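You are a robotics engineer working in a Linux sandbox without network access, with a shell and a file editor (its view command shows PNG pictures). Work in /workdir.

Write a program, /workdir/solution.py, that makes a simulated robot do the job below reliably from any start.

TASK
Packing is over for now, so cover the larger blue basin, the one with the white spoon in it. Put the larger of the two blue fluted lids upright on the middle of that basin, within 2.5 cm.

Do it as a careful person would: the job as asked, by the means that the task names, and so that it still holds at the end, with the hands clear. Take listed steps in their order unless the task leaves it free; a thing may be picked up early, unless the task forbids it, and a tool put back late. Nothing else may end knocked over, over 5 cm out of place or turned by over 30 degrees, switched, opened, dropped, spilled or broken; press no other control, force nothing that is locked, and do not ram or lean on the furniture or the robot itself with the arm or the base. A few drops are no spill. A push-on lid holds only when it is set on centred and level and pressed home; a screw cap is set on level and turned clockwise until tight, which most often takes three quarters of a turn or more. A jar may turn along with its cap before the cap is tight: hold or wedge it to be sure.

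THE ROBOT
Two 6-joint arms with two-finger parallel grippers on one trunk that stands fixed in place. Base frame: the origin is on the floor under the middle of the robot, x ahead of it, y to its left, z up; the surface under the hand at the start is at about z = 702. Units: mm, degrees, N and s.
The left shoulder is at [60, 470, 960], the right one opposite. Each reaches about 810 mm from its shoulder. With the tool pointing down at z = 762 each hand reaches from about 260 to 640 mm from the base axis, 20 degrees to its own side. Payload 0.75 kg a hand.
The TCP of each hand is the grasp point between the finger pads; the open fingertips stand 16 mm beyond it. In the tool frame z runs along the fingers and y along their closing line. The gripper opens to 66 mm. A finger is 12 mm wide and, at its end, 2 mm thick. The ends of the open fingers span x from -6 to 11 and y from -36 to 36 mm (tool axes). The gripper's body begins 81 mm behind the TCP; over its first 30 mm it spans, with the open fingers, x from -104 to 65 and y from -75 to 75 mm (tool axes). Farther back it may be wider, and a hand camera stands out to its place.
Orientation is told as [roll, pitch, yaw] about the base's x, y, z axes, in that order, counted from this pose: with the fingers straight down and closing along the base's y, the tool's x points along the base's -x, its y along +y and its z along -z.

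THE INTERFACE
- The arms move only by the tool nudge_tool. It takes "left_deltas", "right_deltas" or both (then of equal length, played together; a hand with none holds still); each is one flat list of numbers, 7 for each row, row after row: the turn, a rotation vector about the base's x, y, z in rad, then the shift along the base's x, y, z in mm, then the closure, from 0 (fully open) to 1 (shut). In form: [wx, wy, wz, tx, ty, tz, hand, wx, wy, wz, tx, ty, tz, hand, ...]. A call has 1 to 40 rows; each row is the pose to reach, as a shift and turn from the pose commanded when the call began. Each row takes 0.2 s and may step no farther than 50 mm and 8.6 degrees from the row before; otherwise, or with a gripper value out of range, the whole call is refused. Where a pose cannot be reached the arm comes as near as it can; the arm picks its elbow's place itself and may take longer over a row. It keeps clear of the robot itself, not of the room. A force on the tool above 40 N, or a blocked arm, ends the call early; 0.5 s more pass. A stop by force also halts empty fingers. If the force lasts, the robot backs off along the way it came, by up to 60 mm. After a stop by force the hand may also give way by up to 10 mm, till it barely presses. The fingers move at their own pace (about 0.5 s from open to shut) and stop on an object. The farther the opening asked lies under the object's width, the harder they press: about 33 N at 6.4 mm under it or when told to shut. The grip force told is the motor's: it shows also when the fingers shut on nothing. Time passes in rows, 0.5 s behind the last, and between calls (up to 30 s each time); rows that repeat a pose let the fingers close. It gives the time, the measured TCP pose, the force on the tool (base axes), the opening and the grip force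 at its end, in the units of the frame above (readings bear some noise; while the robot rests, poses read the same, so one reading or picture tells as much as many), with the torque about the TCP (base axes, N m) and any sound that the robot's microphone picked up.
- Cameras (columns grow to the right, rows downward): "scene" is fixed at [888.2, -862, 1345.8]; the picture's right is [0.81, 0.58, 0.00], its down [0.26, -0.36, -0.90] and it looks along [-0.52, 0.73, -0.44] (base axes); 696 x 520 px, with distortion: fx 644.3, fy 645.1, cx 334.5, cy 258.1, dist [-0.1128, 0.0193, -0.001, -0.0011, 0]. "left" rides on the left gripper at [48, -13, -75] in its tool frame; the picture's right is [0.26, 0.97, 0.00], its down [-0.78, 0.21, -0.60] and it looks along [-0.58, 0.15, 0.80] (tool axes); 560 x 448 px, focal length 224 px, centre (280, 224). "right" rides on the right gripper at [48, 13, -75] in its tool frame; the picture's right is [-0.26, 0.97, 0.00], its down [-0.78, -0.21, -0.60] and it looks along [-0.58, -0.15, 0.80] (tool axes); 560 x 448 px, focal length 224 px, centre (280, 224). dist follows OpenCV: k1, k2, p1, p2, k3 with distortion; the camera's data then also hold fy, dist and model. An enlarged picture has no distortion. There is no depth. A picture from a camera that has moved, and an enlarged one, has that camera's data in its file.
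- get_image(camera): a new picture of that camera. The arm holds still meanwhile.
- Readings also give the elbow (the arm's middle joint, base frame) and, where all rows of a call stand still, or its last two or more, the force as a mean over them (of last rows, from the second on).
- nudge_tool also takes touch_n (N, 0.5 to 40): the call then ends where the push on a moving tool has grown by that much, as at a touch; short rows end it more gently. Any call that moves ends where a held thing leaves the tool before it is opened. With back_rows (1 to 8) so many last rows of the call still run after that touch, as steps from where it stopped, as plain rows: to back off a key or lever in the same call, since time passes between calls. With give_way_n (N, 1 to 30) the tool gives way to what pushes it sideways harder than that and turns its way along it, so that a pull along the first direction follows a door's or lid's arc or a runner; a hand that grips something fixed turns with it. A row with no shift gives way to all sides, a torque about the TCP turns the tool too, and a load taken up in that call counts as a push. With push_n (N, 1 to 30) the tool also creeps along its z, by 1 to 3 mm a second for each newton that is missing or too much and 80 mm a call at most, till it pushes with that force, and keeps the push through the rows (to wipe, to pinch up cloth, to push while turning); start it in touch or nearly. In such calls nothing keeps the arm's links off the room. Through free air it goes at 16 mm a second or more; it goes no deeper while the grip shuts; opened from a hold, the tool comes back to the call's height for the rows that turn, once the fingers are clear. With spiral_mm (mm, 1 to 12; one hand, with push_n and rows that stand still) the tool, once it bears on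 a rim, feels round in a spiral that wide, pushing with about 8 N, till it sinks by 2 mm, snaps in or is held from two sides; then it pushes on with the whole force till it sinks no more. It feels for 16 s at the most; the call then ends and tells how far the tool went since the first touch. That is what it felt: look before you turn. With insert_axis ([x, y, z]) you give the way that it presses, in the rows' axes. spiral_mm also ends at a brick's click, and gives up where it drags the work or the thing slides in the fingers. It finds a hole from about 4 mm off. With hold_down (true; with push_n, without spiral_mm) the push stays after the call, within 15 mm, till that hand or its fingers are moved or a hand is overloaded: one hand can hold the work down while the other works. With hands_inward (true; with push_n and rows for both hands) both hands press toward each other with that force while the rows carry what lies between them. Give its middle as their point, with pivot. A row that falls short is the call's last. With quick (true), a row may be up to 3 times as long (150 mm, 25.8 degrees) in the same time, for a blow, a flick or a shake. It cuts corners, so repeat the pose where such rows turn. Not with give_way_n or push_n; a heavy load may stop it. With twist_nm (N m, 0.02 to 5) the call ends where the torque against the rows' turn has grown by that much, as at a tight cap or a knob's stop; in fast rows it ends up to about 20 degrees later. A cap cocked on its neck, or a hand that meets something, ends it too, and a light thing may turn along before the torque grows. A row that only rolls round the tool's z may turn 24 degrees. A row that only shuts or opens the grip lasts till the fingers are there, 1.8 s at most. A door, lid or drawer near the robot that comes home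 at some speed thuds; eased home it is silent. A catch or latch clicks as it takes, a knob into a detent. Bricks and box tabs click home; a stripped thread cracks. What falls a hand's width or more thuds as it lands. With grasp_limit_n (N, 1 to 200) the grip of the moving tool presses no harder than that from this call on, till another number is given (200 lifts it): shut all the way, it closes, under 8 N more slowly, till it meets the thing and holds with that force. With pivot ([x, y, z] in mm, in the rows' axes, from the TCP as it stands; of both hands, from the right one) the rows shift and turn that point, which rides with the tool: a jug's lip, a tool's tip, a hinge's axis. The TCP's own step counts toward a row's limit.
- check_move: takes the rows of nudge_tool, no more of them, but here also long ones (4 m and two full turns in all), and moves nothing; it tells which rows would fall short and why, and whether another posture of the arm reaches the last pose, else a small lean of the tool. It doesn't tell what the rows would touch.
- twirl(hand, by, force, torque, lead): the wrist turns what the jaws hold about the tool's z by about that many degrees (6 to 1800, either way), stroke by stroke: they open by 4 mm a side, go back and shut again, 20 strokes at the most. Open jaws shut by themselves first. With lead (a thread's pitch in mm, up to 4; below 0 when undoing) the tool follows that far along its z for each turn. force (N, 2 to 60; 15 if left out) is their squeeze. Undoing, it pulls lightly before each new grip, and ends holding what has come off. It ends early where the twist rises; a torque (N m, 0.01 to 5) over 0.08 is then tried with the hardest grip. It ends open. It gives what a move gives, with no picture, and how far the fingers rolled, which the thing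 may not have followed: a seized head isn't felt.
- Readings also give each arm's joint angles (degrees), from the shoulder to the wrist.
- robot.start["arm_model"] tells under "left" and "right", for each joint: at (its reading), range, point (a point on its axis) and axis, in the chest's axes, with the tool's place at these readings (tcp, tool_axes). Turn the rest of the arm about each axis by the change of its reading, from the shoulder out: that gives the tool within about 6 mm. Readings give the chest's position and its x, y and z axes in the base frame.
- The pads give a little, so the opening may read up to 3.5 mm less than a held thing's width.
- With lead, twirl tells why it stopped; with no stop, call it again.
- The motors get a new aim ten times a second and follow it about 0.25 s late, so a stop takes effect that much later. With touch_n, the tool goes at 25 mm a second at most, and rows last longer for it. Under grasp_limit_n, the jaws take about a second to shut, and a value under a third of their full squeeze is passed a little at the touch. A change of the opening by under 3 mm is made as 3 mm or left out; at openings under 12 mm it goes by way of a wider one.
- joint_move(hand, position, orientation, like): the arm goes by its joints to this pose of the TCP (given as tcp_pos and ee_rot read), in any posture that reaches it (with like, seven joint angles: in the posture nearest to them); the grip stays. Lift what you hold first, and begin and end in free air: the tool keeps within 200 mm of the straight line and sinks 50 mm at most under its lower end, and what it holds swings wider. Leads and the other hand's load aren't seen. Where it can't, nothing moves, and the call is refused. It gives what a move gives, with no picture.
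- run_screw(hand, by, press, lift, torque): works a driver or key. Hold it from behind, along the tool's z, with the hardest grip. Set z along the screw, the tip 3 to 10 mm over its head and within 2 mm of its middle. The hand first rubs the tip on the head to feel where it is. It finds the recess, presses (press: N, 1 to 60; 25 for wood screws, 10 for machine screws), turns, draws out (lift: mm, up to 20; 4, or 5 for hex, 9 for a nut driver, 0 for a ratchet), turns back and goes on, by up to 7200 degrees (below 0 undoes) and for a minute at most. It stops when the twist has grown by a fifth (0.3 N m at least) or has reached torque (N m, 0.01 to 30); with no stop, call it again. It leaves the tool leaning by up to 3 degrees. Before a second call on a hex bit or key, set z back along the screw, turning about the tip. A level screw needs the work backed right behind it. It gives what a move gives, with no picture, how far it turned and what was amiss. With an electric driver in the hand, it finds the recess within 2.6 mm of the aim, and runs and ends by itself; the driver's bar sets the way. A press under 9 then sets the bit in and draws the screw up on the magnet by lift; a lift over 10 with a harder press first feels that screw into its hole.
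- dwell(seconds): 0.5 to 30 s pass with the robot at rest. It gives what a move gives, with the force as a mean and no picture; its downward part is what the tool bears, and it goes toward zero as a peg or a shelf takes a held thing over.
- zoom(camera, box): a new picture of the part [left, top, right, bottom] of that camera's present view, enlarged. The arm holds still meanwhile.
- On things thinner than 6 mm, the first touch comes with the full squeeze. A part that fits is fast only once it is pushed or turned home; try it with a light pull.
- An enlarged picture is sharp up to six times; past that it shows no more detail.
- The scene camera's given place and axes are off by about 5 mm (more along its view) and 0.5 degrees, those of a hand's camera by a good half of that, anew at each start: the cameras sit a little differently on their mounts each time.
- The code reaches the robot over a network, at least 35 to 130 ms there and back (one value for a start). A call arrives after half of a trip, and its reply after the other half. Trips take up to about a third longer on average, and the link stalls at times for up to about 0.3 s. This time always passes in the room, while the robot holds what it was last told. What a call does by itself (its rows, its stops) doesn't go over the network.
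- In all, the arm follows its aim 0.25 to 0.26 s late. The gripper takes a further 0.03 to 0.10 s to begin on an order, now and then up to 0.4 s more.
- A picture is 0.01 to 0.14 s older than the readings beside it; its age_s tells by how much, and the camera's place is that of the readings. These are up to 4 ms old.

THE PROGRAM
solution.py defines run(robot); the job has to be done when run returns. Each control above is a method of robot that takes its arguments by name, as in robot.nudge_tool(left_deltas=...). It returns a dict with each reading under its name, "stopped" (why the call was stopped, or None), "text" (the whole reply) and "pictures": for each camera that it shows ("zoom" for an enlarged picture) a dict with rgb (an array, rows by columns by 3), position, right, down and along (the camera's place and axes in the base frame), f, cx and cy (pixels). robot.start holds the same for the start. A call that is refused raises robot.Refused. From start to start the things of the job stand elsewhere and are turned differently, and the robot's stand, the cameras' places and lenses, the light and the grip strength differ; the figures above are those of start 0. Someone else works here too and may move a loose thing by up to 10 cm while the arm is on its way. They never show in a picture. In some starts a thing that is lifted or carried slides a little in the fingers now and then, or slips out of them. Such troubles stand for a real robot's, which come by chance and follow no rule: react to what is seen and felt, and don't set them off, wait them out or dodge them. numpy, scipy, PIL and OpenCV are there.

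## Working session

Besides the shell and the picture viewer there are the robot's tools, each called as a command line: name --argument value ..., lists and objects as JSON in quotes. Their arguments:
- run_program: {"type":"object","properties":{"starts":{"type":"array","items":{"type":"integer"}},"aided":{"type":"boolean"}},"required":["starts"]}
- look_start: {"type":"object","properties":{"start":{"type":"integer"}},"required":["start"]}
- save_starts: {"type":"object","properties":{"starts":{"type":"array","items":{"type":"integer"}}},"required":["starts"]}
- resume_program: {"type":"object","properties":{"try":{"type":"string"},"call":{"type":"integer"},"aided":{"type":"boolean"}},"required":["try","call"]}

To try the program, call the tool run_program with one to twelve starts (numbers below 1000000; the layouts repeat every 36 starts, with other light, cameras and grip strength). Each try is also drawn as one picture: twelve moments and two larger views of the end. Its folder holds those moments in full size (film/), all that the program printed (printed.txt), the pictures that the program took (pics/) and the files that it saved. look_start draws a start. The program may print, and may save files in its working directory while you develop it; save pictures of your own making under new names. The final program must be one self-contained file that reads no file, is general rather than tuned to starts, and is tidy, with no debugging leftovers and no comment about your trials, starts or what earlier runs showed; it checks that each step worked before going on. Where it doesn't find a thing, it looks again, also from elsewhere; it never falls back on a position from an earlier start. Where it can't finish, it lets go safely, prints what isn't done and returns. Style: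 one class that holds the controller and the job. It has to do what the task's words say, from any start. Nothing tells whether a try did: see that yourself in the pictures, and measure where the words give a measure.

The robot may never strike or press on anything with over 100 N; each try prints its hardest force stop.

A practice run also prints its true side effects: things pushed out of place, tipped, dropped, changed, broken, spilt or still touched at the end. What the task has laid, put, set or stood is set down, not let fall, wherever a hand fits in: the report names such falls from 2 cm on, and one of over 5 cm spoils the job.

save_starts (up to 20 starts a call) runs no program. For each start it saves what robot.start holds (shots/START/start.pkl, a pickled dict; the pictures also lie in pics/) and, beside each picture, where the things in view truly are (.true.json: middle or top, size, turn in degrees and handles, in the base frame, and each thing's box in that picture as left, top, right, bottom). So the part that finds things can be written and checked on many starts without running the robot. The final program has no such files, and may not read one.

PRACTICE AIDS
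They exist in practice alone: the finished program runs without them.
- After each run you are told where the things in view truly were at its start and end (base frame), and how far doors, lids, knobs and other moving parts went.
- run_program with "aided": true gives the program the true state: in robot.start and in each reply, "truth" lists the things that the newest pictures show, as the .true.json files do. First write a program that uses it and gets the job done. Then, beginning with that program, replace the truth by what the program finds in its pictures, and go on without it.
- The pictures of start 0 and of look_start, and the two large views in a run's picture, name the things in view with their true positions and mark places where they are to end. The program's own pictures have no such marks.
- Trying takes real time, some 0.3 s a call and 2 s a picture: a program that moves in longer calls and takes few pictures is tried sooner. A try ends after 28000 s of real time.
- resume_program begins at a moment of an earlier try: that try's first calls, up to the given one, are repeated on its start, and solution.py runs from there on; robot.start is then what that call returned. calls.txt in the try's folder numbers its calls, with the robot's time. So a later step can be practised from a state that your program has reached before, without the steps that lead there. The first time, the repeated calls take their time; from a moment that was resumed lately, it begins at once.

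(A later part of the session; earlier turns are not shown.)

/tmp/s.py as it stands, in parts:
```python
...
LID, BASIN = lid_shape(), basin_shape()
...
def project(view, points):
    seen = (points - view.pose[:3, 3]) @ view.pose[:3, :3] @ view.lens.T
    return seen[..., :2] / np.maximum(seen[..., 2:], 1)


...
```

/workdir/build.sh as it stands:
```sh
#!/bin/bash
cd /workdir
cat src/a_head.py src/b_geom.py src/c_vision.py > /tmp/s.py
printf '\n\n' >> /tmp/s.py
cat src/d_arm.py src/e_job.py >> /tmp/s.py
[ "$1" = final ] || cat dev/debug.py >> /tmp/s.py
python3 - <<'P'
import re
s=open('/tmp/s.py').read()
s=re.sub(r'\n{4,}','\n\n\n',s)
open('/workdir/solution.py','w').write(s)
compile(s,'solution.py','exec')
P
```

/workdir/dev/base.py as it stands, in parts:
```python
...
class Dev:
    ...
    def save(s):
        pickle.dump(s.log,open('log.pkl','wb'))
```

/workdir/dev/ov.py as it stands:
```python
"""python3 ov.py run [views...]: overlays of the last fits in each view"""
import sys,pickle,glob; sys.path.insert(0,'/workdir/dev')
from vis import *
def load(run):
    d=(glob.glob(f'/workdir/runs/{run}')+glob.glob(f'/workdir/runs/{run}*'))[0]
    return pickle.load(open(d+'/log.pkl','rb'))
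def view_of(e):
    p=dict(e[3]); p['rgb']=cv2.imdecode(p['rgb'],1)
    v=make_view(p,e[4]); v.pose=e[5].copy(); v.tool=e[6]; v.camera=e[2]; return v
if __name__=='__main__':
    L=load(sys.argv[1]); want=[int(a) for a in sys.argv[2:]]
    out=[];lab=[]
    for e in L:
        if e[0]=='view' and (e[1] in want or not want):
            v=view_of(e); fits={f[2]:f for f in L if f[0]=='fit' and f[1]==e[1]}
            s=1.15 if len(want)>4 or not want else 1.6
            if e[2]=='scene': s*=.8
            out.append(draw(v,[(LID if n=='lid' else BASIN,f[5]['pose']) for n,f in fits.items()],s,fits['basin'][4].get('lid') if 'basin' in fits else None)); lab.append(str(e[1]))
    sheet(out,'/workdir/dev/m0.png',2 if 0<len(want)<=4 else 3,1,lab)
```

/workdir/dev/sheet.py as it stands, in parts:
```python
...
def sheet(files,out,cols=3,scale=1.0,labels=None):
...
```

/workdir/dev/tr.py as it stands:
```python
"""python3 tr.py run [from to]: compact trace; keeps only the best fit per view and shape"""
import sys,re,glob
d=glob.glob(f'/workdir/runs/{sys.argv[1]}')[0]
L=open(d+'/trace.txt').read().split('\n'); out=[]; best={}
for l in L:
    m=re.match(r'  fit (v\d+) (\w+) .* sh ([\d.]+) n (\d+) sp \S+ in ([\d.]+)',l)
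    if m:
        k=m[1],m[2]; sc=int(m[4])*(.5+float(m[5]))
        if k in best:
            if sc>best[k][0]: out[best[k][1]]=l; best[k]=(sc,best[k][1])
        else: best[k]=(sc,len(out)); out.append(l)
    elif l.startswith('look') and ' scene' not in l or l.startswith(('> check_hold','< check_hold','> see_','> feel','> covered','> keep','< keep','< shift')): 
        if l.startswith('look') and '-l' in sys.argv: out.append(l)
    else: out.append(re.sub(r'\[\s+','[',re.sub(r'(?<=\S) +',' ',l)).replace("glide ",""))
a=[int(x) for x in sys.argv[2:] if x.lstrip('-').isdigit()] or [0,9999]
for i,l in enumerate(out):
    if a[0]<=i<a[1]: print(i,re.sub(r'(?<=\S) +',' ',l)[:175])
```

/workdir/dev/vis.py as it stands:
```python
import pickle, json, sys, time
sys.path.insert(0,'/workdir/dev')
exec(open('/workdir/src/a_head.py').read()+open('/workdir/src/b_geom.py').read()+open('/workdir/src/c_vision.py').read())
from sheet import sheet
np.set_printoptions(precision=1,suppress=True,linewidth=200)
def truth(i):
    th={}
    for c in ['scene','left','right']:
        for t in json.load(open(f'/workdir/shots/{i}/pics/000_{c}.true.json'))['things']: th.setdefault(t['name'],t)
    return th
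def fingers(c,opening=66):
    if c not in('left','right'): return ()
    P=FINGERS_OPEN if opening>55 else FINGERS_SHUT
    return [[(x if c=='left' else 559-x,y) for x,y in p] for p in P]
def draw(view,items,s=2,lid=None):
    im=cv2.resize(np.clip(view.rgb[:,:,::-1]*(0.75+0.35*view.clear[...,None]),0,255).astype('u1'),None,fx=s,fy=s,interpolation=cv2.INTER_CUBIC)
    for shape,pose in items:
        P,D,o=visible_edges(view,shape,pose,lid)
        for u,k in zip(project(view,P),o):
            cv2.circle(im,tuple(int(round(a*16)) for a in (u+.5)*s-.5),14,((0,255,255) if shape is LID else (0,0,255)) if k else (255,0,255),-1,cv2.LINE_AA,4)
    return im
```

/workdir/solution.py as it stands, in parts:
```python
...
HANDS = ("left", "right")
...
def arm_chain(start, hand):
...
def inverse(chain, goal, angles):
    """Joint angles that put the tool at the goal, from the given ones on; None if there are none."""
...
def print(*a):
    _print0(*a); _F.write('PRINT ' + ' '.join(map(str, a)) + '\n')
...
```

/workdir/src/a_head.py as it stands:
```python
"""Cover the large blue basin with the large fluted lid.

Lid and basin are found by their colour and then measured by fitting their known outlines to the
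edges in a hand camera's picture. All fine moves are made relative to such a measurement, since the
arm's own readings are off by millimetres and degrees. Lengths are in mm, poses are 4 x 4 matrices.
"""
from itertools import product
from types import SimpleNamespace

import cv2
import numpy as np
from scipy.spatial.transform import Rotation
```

View /workdir/runs/008_start0/film.png

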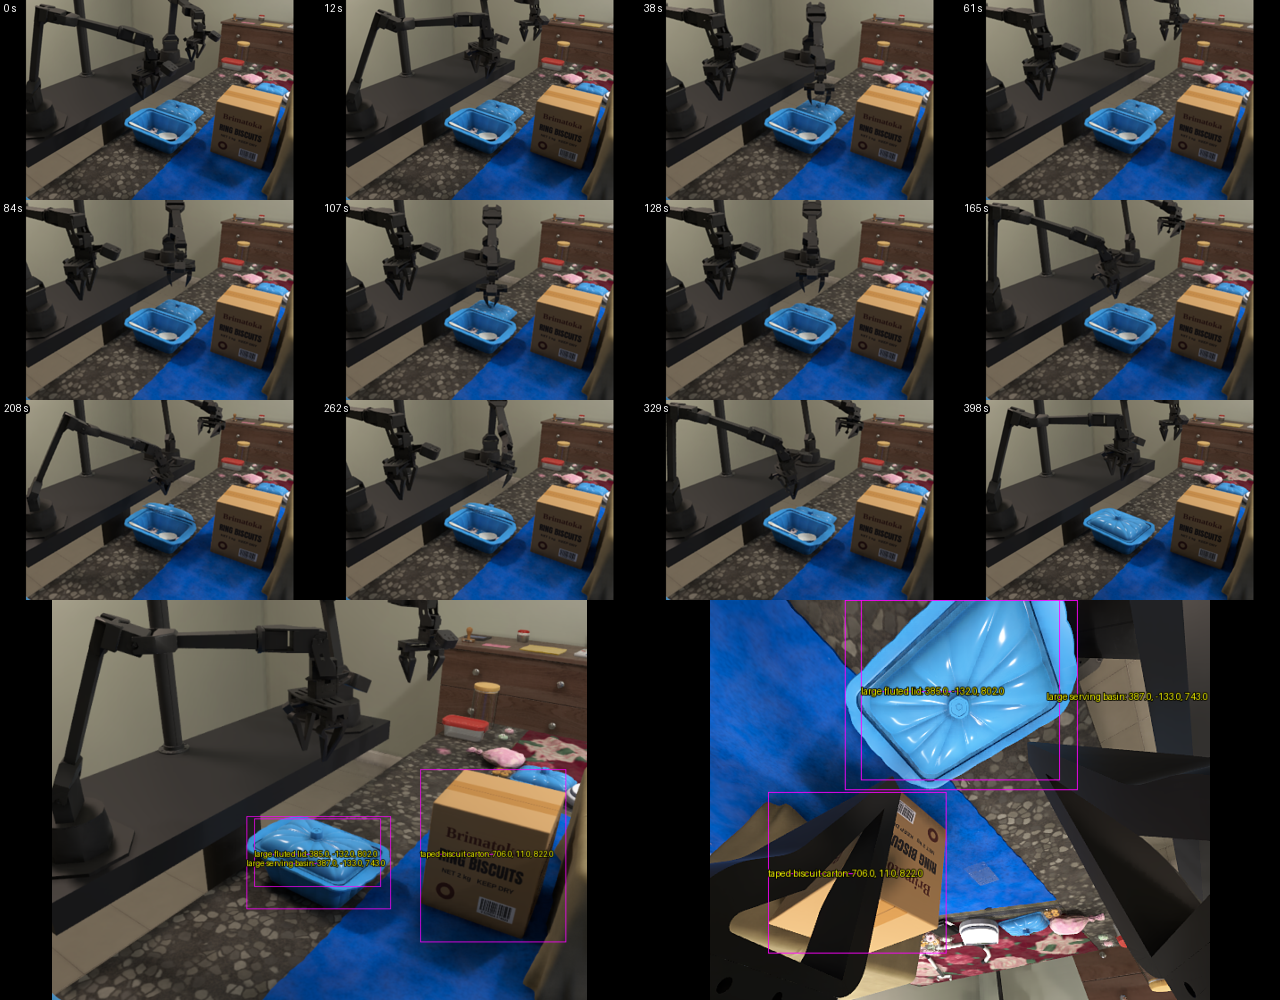

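```bash
cd /workdir && python3 dev/tr.py 008_start21 | grep -E "PRINT|PLAN|fit v[0-9]+ lid|close_in|see_lid" | cut -c1-150 | head -90
```

```text
11   fit v7 lid [384.6 87.5 702.7] yaw -3.0 tilt [ 0.7 -0. ] d 19.4 sh 0.99 n 166 sp 0.5 in 0.81
12 < see_lid [384.6 84. 702.9] yaw -3.0 tilt [0. -0.] op 66.0 66.0
16 PLAN right yaw 60 lean 21 end [386.4 -198.4 791.9] yaw 1.4 tilt [0. 0.]
21 > close_in ['right', 'basin', '', '', '']
24 < close_in [386.6 -198.4 707.1] yaw 0.6 tilt [-0. 0.] op 66.0 66.0
28   fit v11 lid [371.8 74.6 703.7] yaw 1.2 tilt [-1.2 1. ] d 16.0 sh 0.98 n 134 sp 0.6 in 0.71
29 < see_lid [376.1 79.9 705.6] yaw 1.2 tilt [-0. 0.] op 66.0 66.0
30 > close_in ['right', 'lid', '', '', '']
32   fit v12 lid [378.4 78.2 706.7] yaw 0.9 tilt [ 0.5 -0.1] d 10.2 sh 0.98 n 60 sp 0.3 in 0.68
34 PRINT Starting afresh, since the lid is no longer where it was.
45   fit v15 lid [339.3 139.1 703.2] yaw -3.7 tilt [-0.1 0.4] d 6.5 sh 0.99 n 116 sp 0.6 in 0.79
46 < see_lid [341.1 139.6 703.1] yaw -3.7 tilt [-0. 0.] op 66.0 66.0
50 PLAN left yaw -60 lean 0 end [317. 7.4 702. ] yaw 1.4 tilt [0. 0.]
53   fit v16 lid [337.8 138.7 702.6] yaw -3.8 tilt [ 0.1 -0.6] d 3.5 sh 0.99 n 152 sp 0.5 in 0.85
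54 < see_lid [334.8 138.1 702.6] yaw -3.8 tilt [0. -0.] op 66.0 66.0
55 > close_in ['left', 'lid', '', '', '']
58   fit v17 lid [334.8 137.1 702.9] yaw -3.9 tilt [0. 0.4] d 1.1 sh 0.98 n 124 sp 0.3 in 0.66
60   fit v18 lid [335.5 137.2 702.6] yaw -4.1 tilt [-0.3 -0. ] d 0.4 sh 0.98 n 102 sp 0.2 in 0.61
62   fit v19 lid [334.4 137.3 702.3] yaw -4.0 tilt [1.3 0. ] d 1.2 sh 0.92 n 46 sp 0.3 in 0.44
63 < close_in [334.4 135.8 702.3] yaw -4.0 tilt [0. 0.] op 66.0 66.0
69   fit v20 lid [336.5 136.3 702. ] yaw -3.3 tilt [ 0.2 -0.1] d 0.6 sh 0.96 n 45 sp 0.4 in 0.39
72   fit v21 lid [332.2 137.4 711.9] yaw -3.8 tilt [0.2 0.4] d 0.2 sh 0.96 n 45 sp 0.3 in 0.32
74   fit v22 lid [336.6 132. 748.2] yaw -4.2 tilt [-0.2 0. ] d 0.7 sh 0.96 n 46 sp 0.4 in 0.21
76   fit v23 lid [318.5 9.6 743.4] yaw 1.8 tilt [ 0.5 -0.1] d 1.1 sh 1.00 n 48 sp 0.4 in 0.32
79   fit v24 lid [317. 8.6 712. ] yaw 1.3 tilt [ 0.3 -0.1] d 0.5 sh 1.00 n 48 sp 0.3 in 0.36
98   fit v26 lid [305.8 -7.2 703.6] yaw 1.6 tilt [-1. -0.8] d 17.8 sh 1.00 n 170 sp 0.6 in 0.76
99 < see_lid [301.7 -1.9 702.5] yaw 1.5 tilt [-0. -0.] op 66.0 66.0
103 PLAN right yaw 60 lean 0 end [385.1 -197.8 791.6] yaw 1.4 tilt [-0. -0.]
108 > close_in ['right', 'basin', '', '', '']
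111 < close_in [383.4 -196.6 707.6] yaw 0.9 tilt [-0. -0.] op 66.0 66.0
115   fit v30 lid [291. -11.1 708.4] yaw 6.1 tilt [-0.6 0.9] d 15.5 sh 0.99 n 141 sp 0.5 in 0.79
116 < see_lid [295.4 -8.1 708. ] yaw 6.1 tilt [-0. 0.] op 66.0 66.0
117 > close_in ['right', 'lid', '', '', '']
119   fit v31 lid [296.5 -7.3 707.8] yaw 5.5 tilt [0.1 0.1] d 1.3 sh 0.99 n 125 sp 0.3 in 0.70
122   fit v32 lid [296.6 -7.7 707.8] yaw 5.3 tilt [-0.3 -0.1] d 0.1 sh 0.98 n 102 sp 0.2 in 0.63
124   fit v33 lid [296.3 -7.5 707.3] yaw 5.0 tilt [-0.2 -0.2] d 0.6 sh 0.88 n 44 sp 0.3 in 0.51
125 < close_in [296.1 -7.3 707.2] yaw 5.0 tilt [-0. -0.] op 66.0 66.0
132   fit v34 lid [294.1 -6.2 707.3] yaw 4.5 tilt [ 0.3 -0.6] d 2.3 sh 0.84 n 31 sp 0.3 in 0.37
135   fit v35 lid [321.6 -2.8 716.9] yaw 4.7 tilt [-0.9 1. ] d 6.7 sh 0.82 n 36 sp 0.6 in 0.26
138   fit v36 lid [320.1 0.1 828.5] yaw 4.8 tilt [0.8 0.2] d 1.1 sh 0.92 n 35 sp 0.4 in 0.33
141   fit v37 lid [ 382.2 -196. 828.2] yaw 0.4 tilt [-0.2 -0.3] d 0.3 sh 0.92 n 33 sp 0.3 in 0.41
144   fit v39 lid [ 383.7 -198.7 804.1] yaw 1.1 tilt [-0.3 0.5] d 0.9 sh 0.66 n 25 sp 0.3 in 0.37
148   fit v41 lid [ 383.2 -196.2 802.4] yaw 1.1 tilt [-0. 0.1] d 0.8 sh 0.68 n 26 sp 0.3 in 0.37
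166   fit v43 lid [ 374.8 -191.8 778.5] yaw 1.7 tilt [-1.6 1. ] d 4.6 sh 0.75 n 114 sp 0.6 in 0.53
168 < see_lid [374.8 -192.1 778.5] yaw 1.7 tilt [-1.7 1. ] op 66.0 65.3
172 PLAN right yaw 60 lean 0 end [380.9 -193.9 791.9] yaw 1.2 tilt [0. 0.]
177   fit v45 lid [ 374.7 -193.4 800.5] yaw 1.8 tilt [-1. -1.9] d 3.4 sh 0.92 n 140 sp 0.6 in 0.69
179 < see_lid [375.2 -192.1 800.4] yaw 1.8 tilt [-0.7 -2. ] op 66.0 65.3
180 > close_in ['right', 'lid', '', '', '']
182   fit v46 lid [ 377.7 -194.1 789.9] yaw 1.3 tilt [ 0.4 -2.3] d 12.0 sh 0.71 n 95 sp 0.4 in 0.42
183 PRINT Starting afresh, since the lid is no longer where it was.
191   fit v48 lid [ 377.4 -193.8 798.6] yaw 1.2 tilt [-0.8 0.3] d 4.3 sh 0.89 n 133 sp 0.6 in 0.31
192 < see_lid None op 66.0 65.3
195   fit v52 lid [ 373. -169.5 693. ] yaw 1.1 tilt [-0.5 -0.8] d 10.1 sh 0.56 n 37 sp 14.5 in 0.50
196 < see_lid None op 66.0 65.3
198 < see_lid None op 66.0 65.3
200   fit v54 lid [ 380.4 -192.5 783.4] yaw -0.3 tilt [-2.9 -5.8] d 9.1 sh 0.66 n 103 sp 1.1 in 0.63
202 < see_lid [380.5 -192.1 783.4] yaw -0.3 tilt [-2.8 -5.8] op 66.0 65.3
206 PLAN right yaw 60 lean 0 end [381. -192.6 792.3] yaw 1.2 tilt [-0. 0.]
211   fit v56 lid [ 370.8 -193.3 798.7] yaw 1.5 tilt [-0.7 -1.6] d 12.7 sh 0.89 n 129 sp 0.8 in 0.67
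213 < see_lid [373.6 -191.6 798.7] yaw 1.5 tilt [-0.3 -2.2] op 66.0 65.3
214 > close_in ['right', 'lid', '', '', '']
216   fit v57 lid [ 378.8 -193.1 789.8] yaw 1.2 tilt [ 0.6 -2.6] d 7.9 sh 0.72 n 94 sp 0.4 in 0.41
217 PRINT Starting afresh, since the lid is no longer where it was.
225   fit v59 lid [ 373. -191.5 775.1] yaw 1.2 tilt [-1.4 0.5] d 13.5 sh 0.68 n 106 sp 0.8 in 0.48
227 < see_lid [372.8 -191.6 775.1] yaw 1.2 tilt [-1.4 0.5] op 66.0 65.3
231 PLAN right yaw 60 lean 0 end [380.4 -193.5 792.1] yaw 1.1 tilt [0. -0.]
236   fit v61 lid [ 373.7 -193.3 800. ] yaw 1.7 tilt [-0.8 -1.8] d 3.2 sh 0.89 n 136 sp 0.6 in 0.62
238 < see_lid [374.6 -192.5 799.9] yaw 1.7 tilt [-0.6 -2. ] op 66.0 65.3
239 > close_in ['right', 'lid', '', '', '']
241   fit v62 lid [ 370.6 -191.6 802.2] yaw 1.0 tilt [ 0.6 -1. ] d 4.7 sh 0.67 n 83 sp 0.5 in 0.54
243   fit v63 lid [ 369.1 -190.8 804.2] yaw 0.4 tilt [ 2.1 -0.2] d 2.6 sh 0.73 n 69 sp 0.5 in 0.32
244 PRINT Starting afresh, since the lid is no longer where it was.
252   fit v65 lid [ 374.3 -193.2 774.7] yaw 1.8 tilt [4. 2.1] d 2.2 sh 0.74 n 111 sp 0.6 in 0.31
253 < see_lid None op 66.0 65.3
256   fit v69 lid [ 445.8 -182.2 791.2] yaw 14.8 tilt [-0.4 47.6] d 13.1 sh 0.86 n 25 sp 5.8 in 0.36
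257 < see_lid None op 66.0 65.3
259   fit v70 lid [ 463. -165.5 706.9] yaw 1.2 tilt [-6.9 1.9] d 7.4 sh 0.66 n 63 sp 2.5 in 0.24
260 < see_lid None op 66.0 65.3
262   fit v71 lid [ 376.9 -194. 798.1] yaw 1.2 tilt [-0.3 -0.2] d 4.2 sh 0.86 n 128 sp 0.8 in 0.36
263 < see_lid None op 66.0 65.3
265   fit v72 lid [ 480.8 -174.9 674.2] yaw 1.1 tilt [-7.8 3.1] d 30.3 sh 0.54 n 75 sp 1.7 in 0.25
266 < see_lid None op 66.0 65.3
268   fit v73 lid [ 385.8 -325.8 708.2] yaw 0.5 tilt [ 0.1 -2.1] d 7.3 sh 0.51 n 82 sp 2.7 in 0.07
269 < see_lid None op 66.0 65.3
275 < see_lid None op 66.0 65.3
277   fit v78 lid [ 449.9 -179.9 786.5] yaw 13.7 tilt [-5. 45.6] d 10.5 sh 0.89 n 25 sp 5.6 in 0.37
278 < see_lid None op 66.0 65.3
280   fit v79 lid [ 464.4 -165.4 704.7] yaw 1.2 tilt [-6.9 1.8] d 5.1 sh 0.67 n 65 sp 2.4 in 0.25
281 < see_lid None op 66.0 65.3
```

```bash
cd /workdir && python3 dev/tr.py 008_start33 | grep -n -B22 -A6 "force on the tool" | cut -c1-170 | head -60; python3 dev/tr.py 008_start33 | grep -E "PRINT|PLAN"; python3 dev/tr.py 008_start3 | grep -E "PRINT|PLAN|fit v[0-9]+ lid" | cut -c1-130 | head -24
```

```text
75-74   fit v21 basin [346.4 64.6 708.6] yaw 2.6 tilt [-0.2 -3.2] d 8.2 sh 0.94 n 189 sp 0.9 in 0.76
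76-75 > pick ['left', '']
77-76     left to [321.2 399.5 986.2] way [-20.6 334.9 43.3] err [1.3 0.8 -11. ] [1.1 -0.3 -0.3] F [12.4, -3.3, 0.8] op 65.8 
78-77   fit v22 lid [330.4 401.5 704.5] yaw -11.0 tilt [-0.1 -2. ] d 10.5 sh 1.00 n 158 sp 0.5 in 0.83
79-78 < see_lid [320.3 401.8 704.3] yaw -11.0 tilt [-0. -0.] op 65.8 66.0
80-79 > close_in ['left', 'lid', '', '', '']
81-80     left to [321.3 399. 866.3] way [1.4 0.3 -130.9] err [1.1 -0.1 4.1] [0.1 -0.5 0.4] F [1.1, 0.5, 6.5] op 65.8 
82-81     left to [321.3 399. 866.3] way [1.1 -0.1 4.1] err [-1. 0.6 -4.3] [-0. 0.7 -0.1] F [1.2, 0.6, -10.8] op 65.8 
83-82     left to [321.3 399. 866.3] way [-1. 0.6 -4.3] err [1.5 -1.5 3.4] [0.1 -0.7 -0.1] F [1.8, -1.5, 6.6] op 65.8 
84-83   fit v23 lid [321.5 404.4 703.4] yaw -9.9 tilt [ 0.6 -0.1] d 2.4 sh 0.99 n 125 sp 0.3 in 0.75
85-84     left to [322.4 400. 800.3] way [2.6 -0.5 -62.6] err [1.5 -0. -0.6] [-0.1 -0.4 0.4] F [1.9, 2.0, 6.3] op 65.8 
86-85   fit v24 lid [321.8 404.6 702.9] yaw -9.5 tilt [ 0.3 -0.2] d 2.8 sh 0.98 n 103 sp 0.3 in 0.55
87-86     left to [322.5 401.4 764.9] way [1.6 1.4 -36. ] err [1.5 -0.2 0.3] [0.2 0.3 -0.4] F [3.0, -2.2, 6.8] op 65.8 
88-87   fit v25 lid [322. 405.5 703. ] yaw -9.3 tilt [0.2 0.1] d 1.4 sh 1.00 n 51 sp 0.3 in 0.52
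89-88 < close_in [322.2 405.3 703. ] yaw -9.3 tilt [0. 0.] op 65.8 66.0
90-89     left to [323.2 402.5 765. ] way [2.2 0.9 0.4] err [-3.1 0.9 -0.4] [-0. 0.3 -0.2] F [-8.0, 3.3, 4.1] op 65.8 
91-90     left to [323.2 402.5 765. ] way [-3.1 0.9 -0.4] err [0.4 -0. -1.8] [-0. 0.2 0.2] F [10.8, -3.4, -7.0] op 65.8 
92-91     left to [323.2 402.5 756. ] way [0.4 -0. -10.8] err [-0.3 -0.3 0.4] [-0.1 -0.3 0.3] F [-7.8, 0.4, 6.9] op 65.8 
93-92       creep [323.8 402.7 752.9] F [-8.2, 1.7, 7.0]
94-93       creep [324.4 402.7 752.9] F [-9.2, 1.8, 11.9]
95-94       creep [325.6 402.5 752.4] F [-10.8, 3.5, 22.7]
96-95 < feel_down False op 65.1 66.0
97:96 PRINT Starting afresh, since the left arm was stopped: stopped in row 1 (left hand): the force on the tool passed its limit at 40 N (the readings are from after the
98-97     left to [324.6 401.5 852.7] way [0.2 0.4 100. ] err [-4.1 -1.1 -0.9] [-0.3 0.2 -0. ] F [0.7, 1.6, -11.2] op 66.0 
99-98 > find ['basin', '', '']
100-99     right to [340. -440. 1030.] way [-9.9 -229.6 -37.9] err [2.6 2. -2.9] [1. -0.4 -0.7] F [-12.3, 0.2, -7.1] op 66.0 
101-100     left to [329. 402.5 940. ] way [-0.7 0.2 84.9] err [0.9 0.4 1.8] [0.2 -0.2 0.1] F [1.9, -0.8, -9.8] op 66.0 
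102-101     left to [339.2 67.4 1012. ] way [11.1 -334.7 73.8] err [-0.7 0.5 10.6] [-1.3 -0.1 -0. ] F [-11.8, 17.4, -6.5] op 66.0 
103-102   fit v26 basin [328.1 63.1 706.3] yaw 2.6 tilt [-0.8 2. ] d 11.9 sh 0.96 n 135 sp 0.5 in 0.99
15 PLAN left yaw -120 lean 7 end [338.9 67.2 789. ] yaw 2.6 tilt [-0. 0.]
49 PRINT Starting afresh, since the left arm was stopped: stopped in row 8 (left hand): the held thing left the tool; the commanded pose is now the measured one.
64 PLAN left yaw -60 lean 0 end [338.7 66.7 789. ] yaw 2.6 tilt [-0. 0.]
96 PRINT Starting afresh, since the left arm was stopped: stopped in row 1 (left hand): the force on the tool passed its limit at 40 N (the readings are from after the stop); the
112 PLAN left yaw -60 lean 0 end [338.3 67.1 789.1] yaw 2.6 tilt [-0. 0.]
201 PLAN left yaw -60 lean 0 end [339.7 66.5 789.6] yaw 2.6 tilt [0. 0.]
258 PRINT Done: the large lid lies on the middle of the large basin.
11   fit v7 lid [349.2 267.7 701.2] yaw 1.0 tilt [-0.7 -2.4] d 18.4 sh 0.98 n 177 sp 0.5 in 0.79
16 PLAN left yaw -60 lean 0 end [317. 53. 702.] yaw 1.2 tilt [0. 0.]
19   fit v8 lid [335.7 269.9 701.5] yaw 0.9 tilt [-0.2 0.1] d 1.6 sh 0.97 n 155 sp 0.4 in 0.81
24   fit v9 lid [335.8 269. 701.6] yaw 0.6 tilt [0.2 0.1] d 10.1 sh 0.94 n 120 sp 0.3 in 0.73
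27   fit v10 lid [335.9 267.7 701.2] yaw 0.4 tilt [-0.3 0.1] d 0.8 sh 0.96 n 101 sp 0.3 in 0.53
31   fit v11 lid [336.3 268. 701.7] yaw 0.3 tilt [0.1 0.3] d 0.6 sh 1.00 n 50 sp 0.3 in 0.55
37   fit v12 lid [337.1 267.2 701.3] yaw 0.3 tilt [-0.4 -0.3] d 1.9 sh 1.00 n 45 sp 0.3 in 0.39
40   fit v13 lid [338.4 269.7 717. ] yaw 0.4 tilt [-0.3 -0.4] d 2.3 sh 1.00 n 45 sp 0.3 in 0.54
42   fit v14 lid [335.4 270.4 734.8] yaw 0.6 tilt [0.1 0.4] d 0.3 sh 1.00 n 45 sp 0.2 in 0.38
44   fit v15 lid [317.5 55.5 730.9] yaw 1.2 tilt [ 0.6 -0.2] d 0.5 sh 1.00 n 45 sp 0.3 in 0.31
50   fit v16 lid [316.8 51.1 715.7] yaw 1.2 tilt [-0.5 0.1] d 0.3 sh 1.00 n 45 sp 0.3 in 0.39
72   fit v18 lid [304.9 41.2 702.6] yaw 0.8 tilt [-0.4 -0.3] d 18.8 sh 1.00 n 163 sp 0.5 in 0.74
77 PLAN right yaw 60 lean 7 end [338.1 -151.2 781.8] yaw 1.2 tilt [-0. -0.]
89   fit v22 lid [303.9 56.3 696.8] yaw 1.1 tilt [-0.1 0.5] d 14.0 sh 0.98 n 154 sp 0.5 in 0.77
93   fit v23 lid [306.8 56.1 696.8] yaw 1.0 tilt [ 0.1 -0. ] d 1.0 sh 0.92 n 120 sp 0.3 in 0.75
95   fit v24 lid [306.4 55.2 696.6] yaw 0.8 tilt [ 0.2 -0.3] d 0.6 sh 0.95 n 52 sp 0.3 in 0.73
97   fit v25 lid [305.3 54.8 696.9] yaw 0.6 tilt [-0.1 -0.3] d 0.7 sh 0.91 n 41 sp 0.3 in 0.48
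105   fit v26 lid [307.2 61.6 696.7] yaw 1.0 tilt [0.4 0. ] d 5.4 sh 0.93 n 39 sp 0.3 in 0.52
109   fit v27 lid [315.3 54.9 710.4] yaw 1.0 tilt [ 1.4 -0.8] d 2.0 sh 0.98 n 42 sp 0.3 in 0.43
111   fit v28 lid [313. 60.1 820.4] yaw 0.8 tilt [-0.3 0.5] d 0.6 sh 1.00 n 43 sp 0.3 in 0.41
114   fit v29 lid [ 338. -152.2 818.3] yaw 0.9 tilt [ 0.1 -0.1] d 1.5 sh 0.86 n 37 sp 0.3 in 0.52
116   fit v30 lid [ 339.5 -152.4 794.8] yaw 1.5 tilt [ 0.7 -0.6] d 0.5 sh 0.98 n 42 sp 0.3 in 0.48
134   fit v32 lid [ 337.2 -142.2 787.6] yaw -0.8 tilt [ 4.6 -2.9] d 13.6 sh 0.68 n 105 sp 0.6 in 0.64
140 PLAN right yaw 60 lean 0 end [339.4 -152.1 781.5] yaw 1.3 tilt [-0. -0.]
```

```bash
cd /workdir/dev && cat > crop.py <<'E'
"""python3 crop.py scale run:view,...  raw crop around the lid next to overlay"""
from ov import *
out=[];lab=[]; s=float(sys.argv[1])
for a in sys.argv[2:]:
    r,ks=a.split(':'); L=load(r); V=[e for e in L if e[0]=='view']
    for k in ks.split(','):
        e=V[int(k)]; v=view_of(e); F=[f for f in L if f[0]=='fit' and f[1]==e[1] and f[2]=='lid']
        f=max(F,key=lambda f:f[5]['count']*(.5+f[5]['inner'])); p=f[5]['pose']
        c=project(v,p[:3,3][None])[0]; x0=int(np.clip(c[0]-130,0,300)); y0=int(np.clip(c[1]-100,0,248))
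        raw=cv2.resize(cv2.imdecode(e[3]['rgb'],1)[:,:,::-1],None,fx=s,fy=s,interpolation=cv2.INTER_CUBIC)
        for im in (raw,draw(v,[(LID,p)],s)):
            out.append(np.ascontiguousarray(im[int(y0*s):int(y0*s)+int(200*s),int(x0*s):int(x0*s)+int(260*s)])); lab.append(f'{r}:{k}')
sheet(out,'/workdir/dev/m0.png',2,1,lab)
E
python3 crop.py 2.6 008_start21:43,45,46
```

```text
(no output)
```

View /workdir/dev/m0.png

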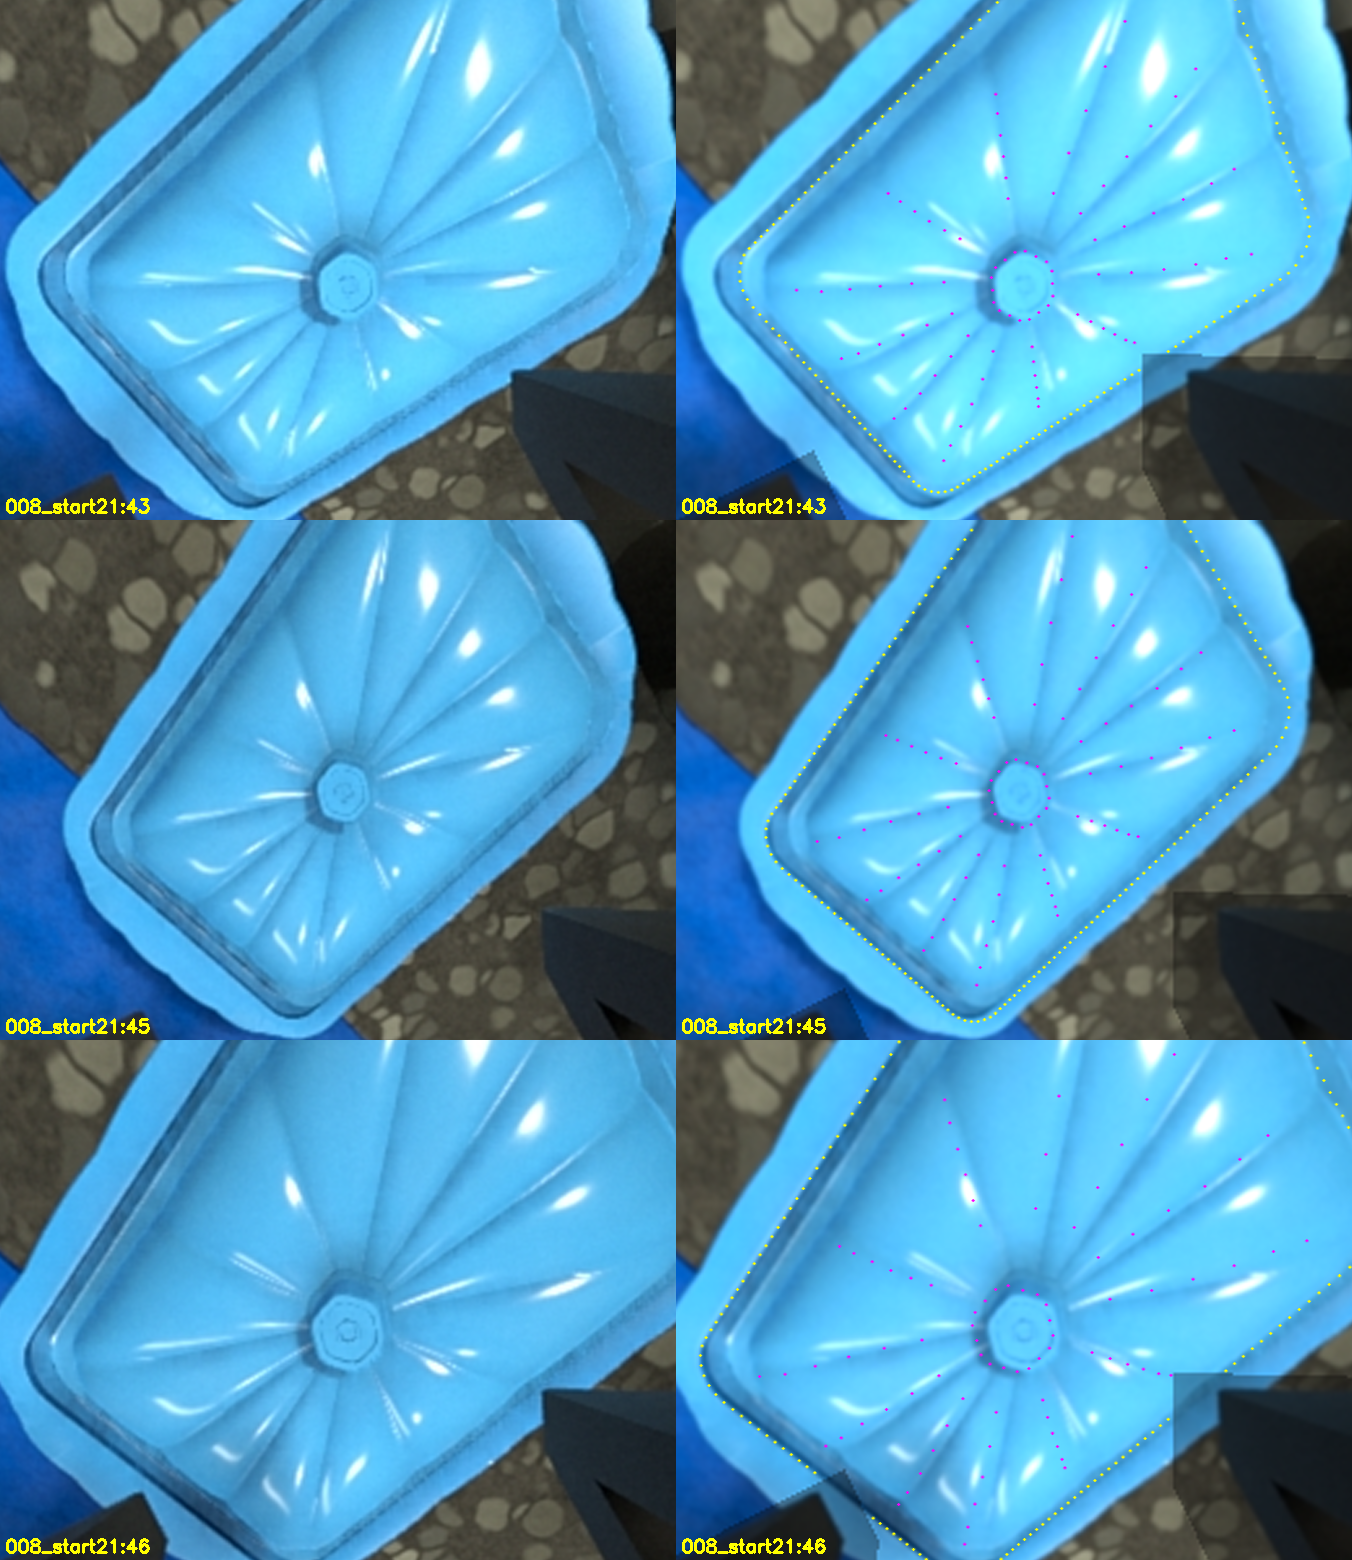

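```bash
cd /workdir/dev && cat > t11.py <<'E'
import sys,pickle,glob,os; sys.path.insert(0,'/workdir')
from solution import *
np.set_printoptions(precision=2,suppress=True,linewidth=200)
rows=[]
for d in sorted(glob.glob('/workdir/runs/'+sys.argv[1]+'*')):
    n=int(d.split('start')[1]); s=pickle.load(open(f'/workdir/shots/{n%36}/start.pkl','rb'))
    if n>35: continue
    ch={h:arm_chain(s,h) for h in HANDS}
    G=[e for e in pickle.load(open(d+'/log.pkl','rb')) if e[0]=='glide']
    last={}
    for _,h,t0,tr0,goal,t1,cl in G:
        c=ch[h]; q0,qg,q1=(inverse(c,p,c.at) for p in (t0,goal,t1))
        cont=h in last and np.abs(last[h]-t0).max()<.3; last[h]=t1
        if q0 is None or qg is None or q1 is None or not cont: continue
        rad=lambda p: np.linalg.norm(p[:2,3]-c.points[1][:2])
        rows.append(np.r_[n,rad(t0),rad(goal),np.linalg.norm(goal[:3,3]-t0[:3,3]),np.degrees(np.r_[tr0,qg-q0,q1-qg])])
R=np.array(rows); np.save('/tmp/R.npy',R); print(len(R))
for j in range(6):
    tr,dq,e=R[:,4+j],R[:,10+j],R[:,16+j]; sg=np.sign(dq)
    for lo,hi in ((150,330),(330,430),(430,520),(520,800)):
        m=(R[:,2]>lo)&(R[:,2]<=hi)&(R[:,3]<130)&(np.abs(dq)>.15)&(np.abs(dq)<25)&(np.abs(R[:,1]-R[:,2])<25)
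        rev=m&(tr*sg<0); same=m&(tr*sg>0)
        f=lambda k: f'n {k.sum():3d} over {np.median((e*sg)[k]) if k.any() else 0:5.2f} sd {np.std((e*sg)[k]) if k.any() else 0:.2f}'
        sys.stdout.write(f'j{j} r{lo}-{hi} rev {f(rev)} | same {f(same)}\n')
m=np.abs(R[:,1]-R[:,2])>80
for j in (1,2):
    A=np.c_[(R[m,2]-R[m,1])/100,np.sign(R[m,10+j]),np.sign(R[m,10+j])*R[m,2]/430,R[m,4+j],np.sign(R[m,4+j])*R[m,1]/430]
    k=np.linalg.lstsq(A,R[m,16+j],rcond=None)[0]; sys.stdout.write(f'{j} {k} {np.std(R[m,16+j]):.2f} {np.std(R[m,16+j]-A@k):.2f}\n')
E
cd .. && ./build.sh final && cd dev && python3 t11.py 008
```

```text
296
j0 r150-330 rev n  19 over  0.20 sd 0.15 | same n   4 over  0.05 sd 0.12
j0 r330-430 rev n  13 over  0.04 sd 0.12 | same n   7 over -0.05 sd 0.11
j0 r430-520 rev n  30 over  0.07 sd 0.15 | same n  19 over  0.08 sd 0.09
j0 r520-800 rev n  12 over  0.13 sd 0.08 | same n   4 over  0.17 sd 0.08
j1 r150-330 rev n  30 over  0.44 sd 1.24 | same n   6 over -0.16 sd 0.26
j1 r330-430 rev n  10 over -0.04 sd 0.31 | same n  20 over -0.13 sd 0.32
j1 r430-520 rev n  20 over -0.16 sd 0.44 | same n  70 over -0.16 sd 0.41
j1 r520-800 rev n   4 over -0.49 sd 0.50 | same n  30 over -0.17 sd 0.35
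j2 r150-330 rev n  33 over  0.45 sd 0.19 | same n   5 over  0.00 sd 1.31
j2 r330-430 rev n  21 over  0.57 sd 0.41 | same n  11 over  0.06 sd 0.41
j2 r430-520 rev n  49 over  0.31 sd 0.41 | same n  25 over  0.24 sd 0.57
j2 r520-800 rev n  15 over  0.64 sd 0.62 | same n  21 over -0.01 sd 0.79
j3 r150-330 rev n  17 over  0.16 sd 0.26 | same n  11 over  0.04 sd 0.52
j3 r330-430 rev n  18 over -0.04 sd 0.18 | same n   9 over  0.06 sd 0.20
j3 r430-520 rev n  36 over -0.09 sd 0.71 | same n  33 over  0.08 sd 0.24
j3 r520-800 rev n  14 over  0.01 sd 0.12 | same n  18 over  0.06 sd 0.24
j4 r150-330 rev n  22 over  0.25 sd 0.18 | same n   8 over  0.13 sd 0.46
j4 r330-430 rev n  18 over  0.36 sd 0.29 | same n  16 over  0.20 sd 0.31
j4 r430-520 rev n  43 over  0.25 sd 0.32 | same n  33 over  0.13 sd 0.76
j4 r520-800 rev n  22 over  0.44 sd 0.38 | same n  14 over  0.27 sd 0.31
j5 r150-330 rev n  26 over  0.25 sd 0.44 | same n   8 over  0.11 sd 0.88
j5 r330-430 rev n  18 over  0.03 sd 0.30 | same n  10 over -0.04 sd 0.21
j5 r430-520 rev n  39 over  0.12 sd 0.42 | same n  31 over  0.07 sd 0.31
j5 r520-800 rev n  17 over  0.13 sd 0.18 | same n  11 over  0.07 sd 0.29
1 [ 0.56 -0.62  0.17  0.62 -0.68] 1.47 1.34
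2 [ 0.42  0.2   0.02 -4.47  2.54] 2.19 2.14
```

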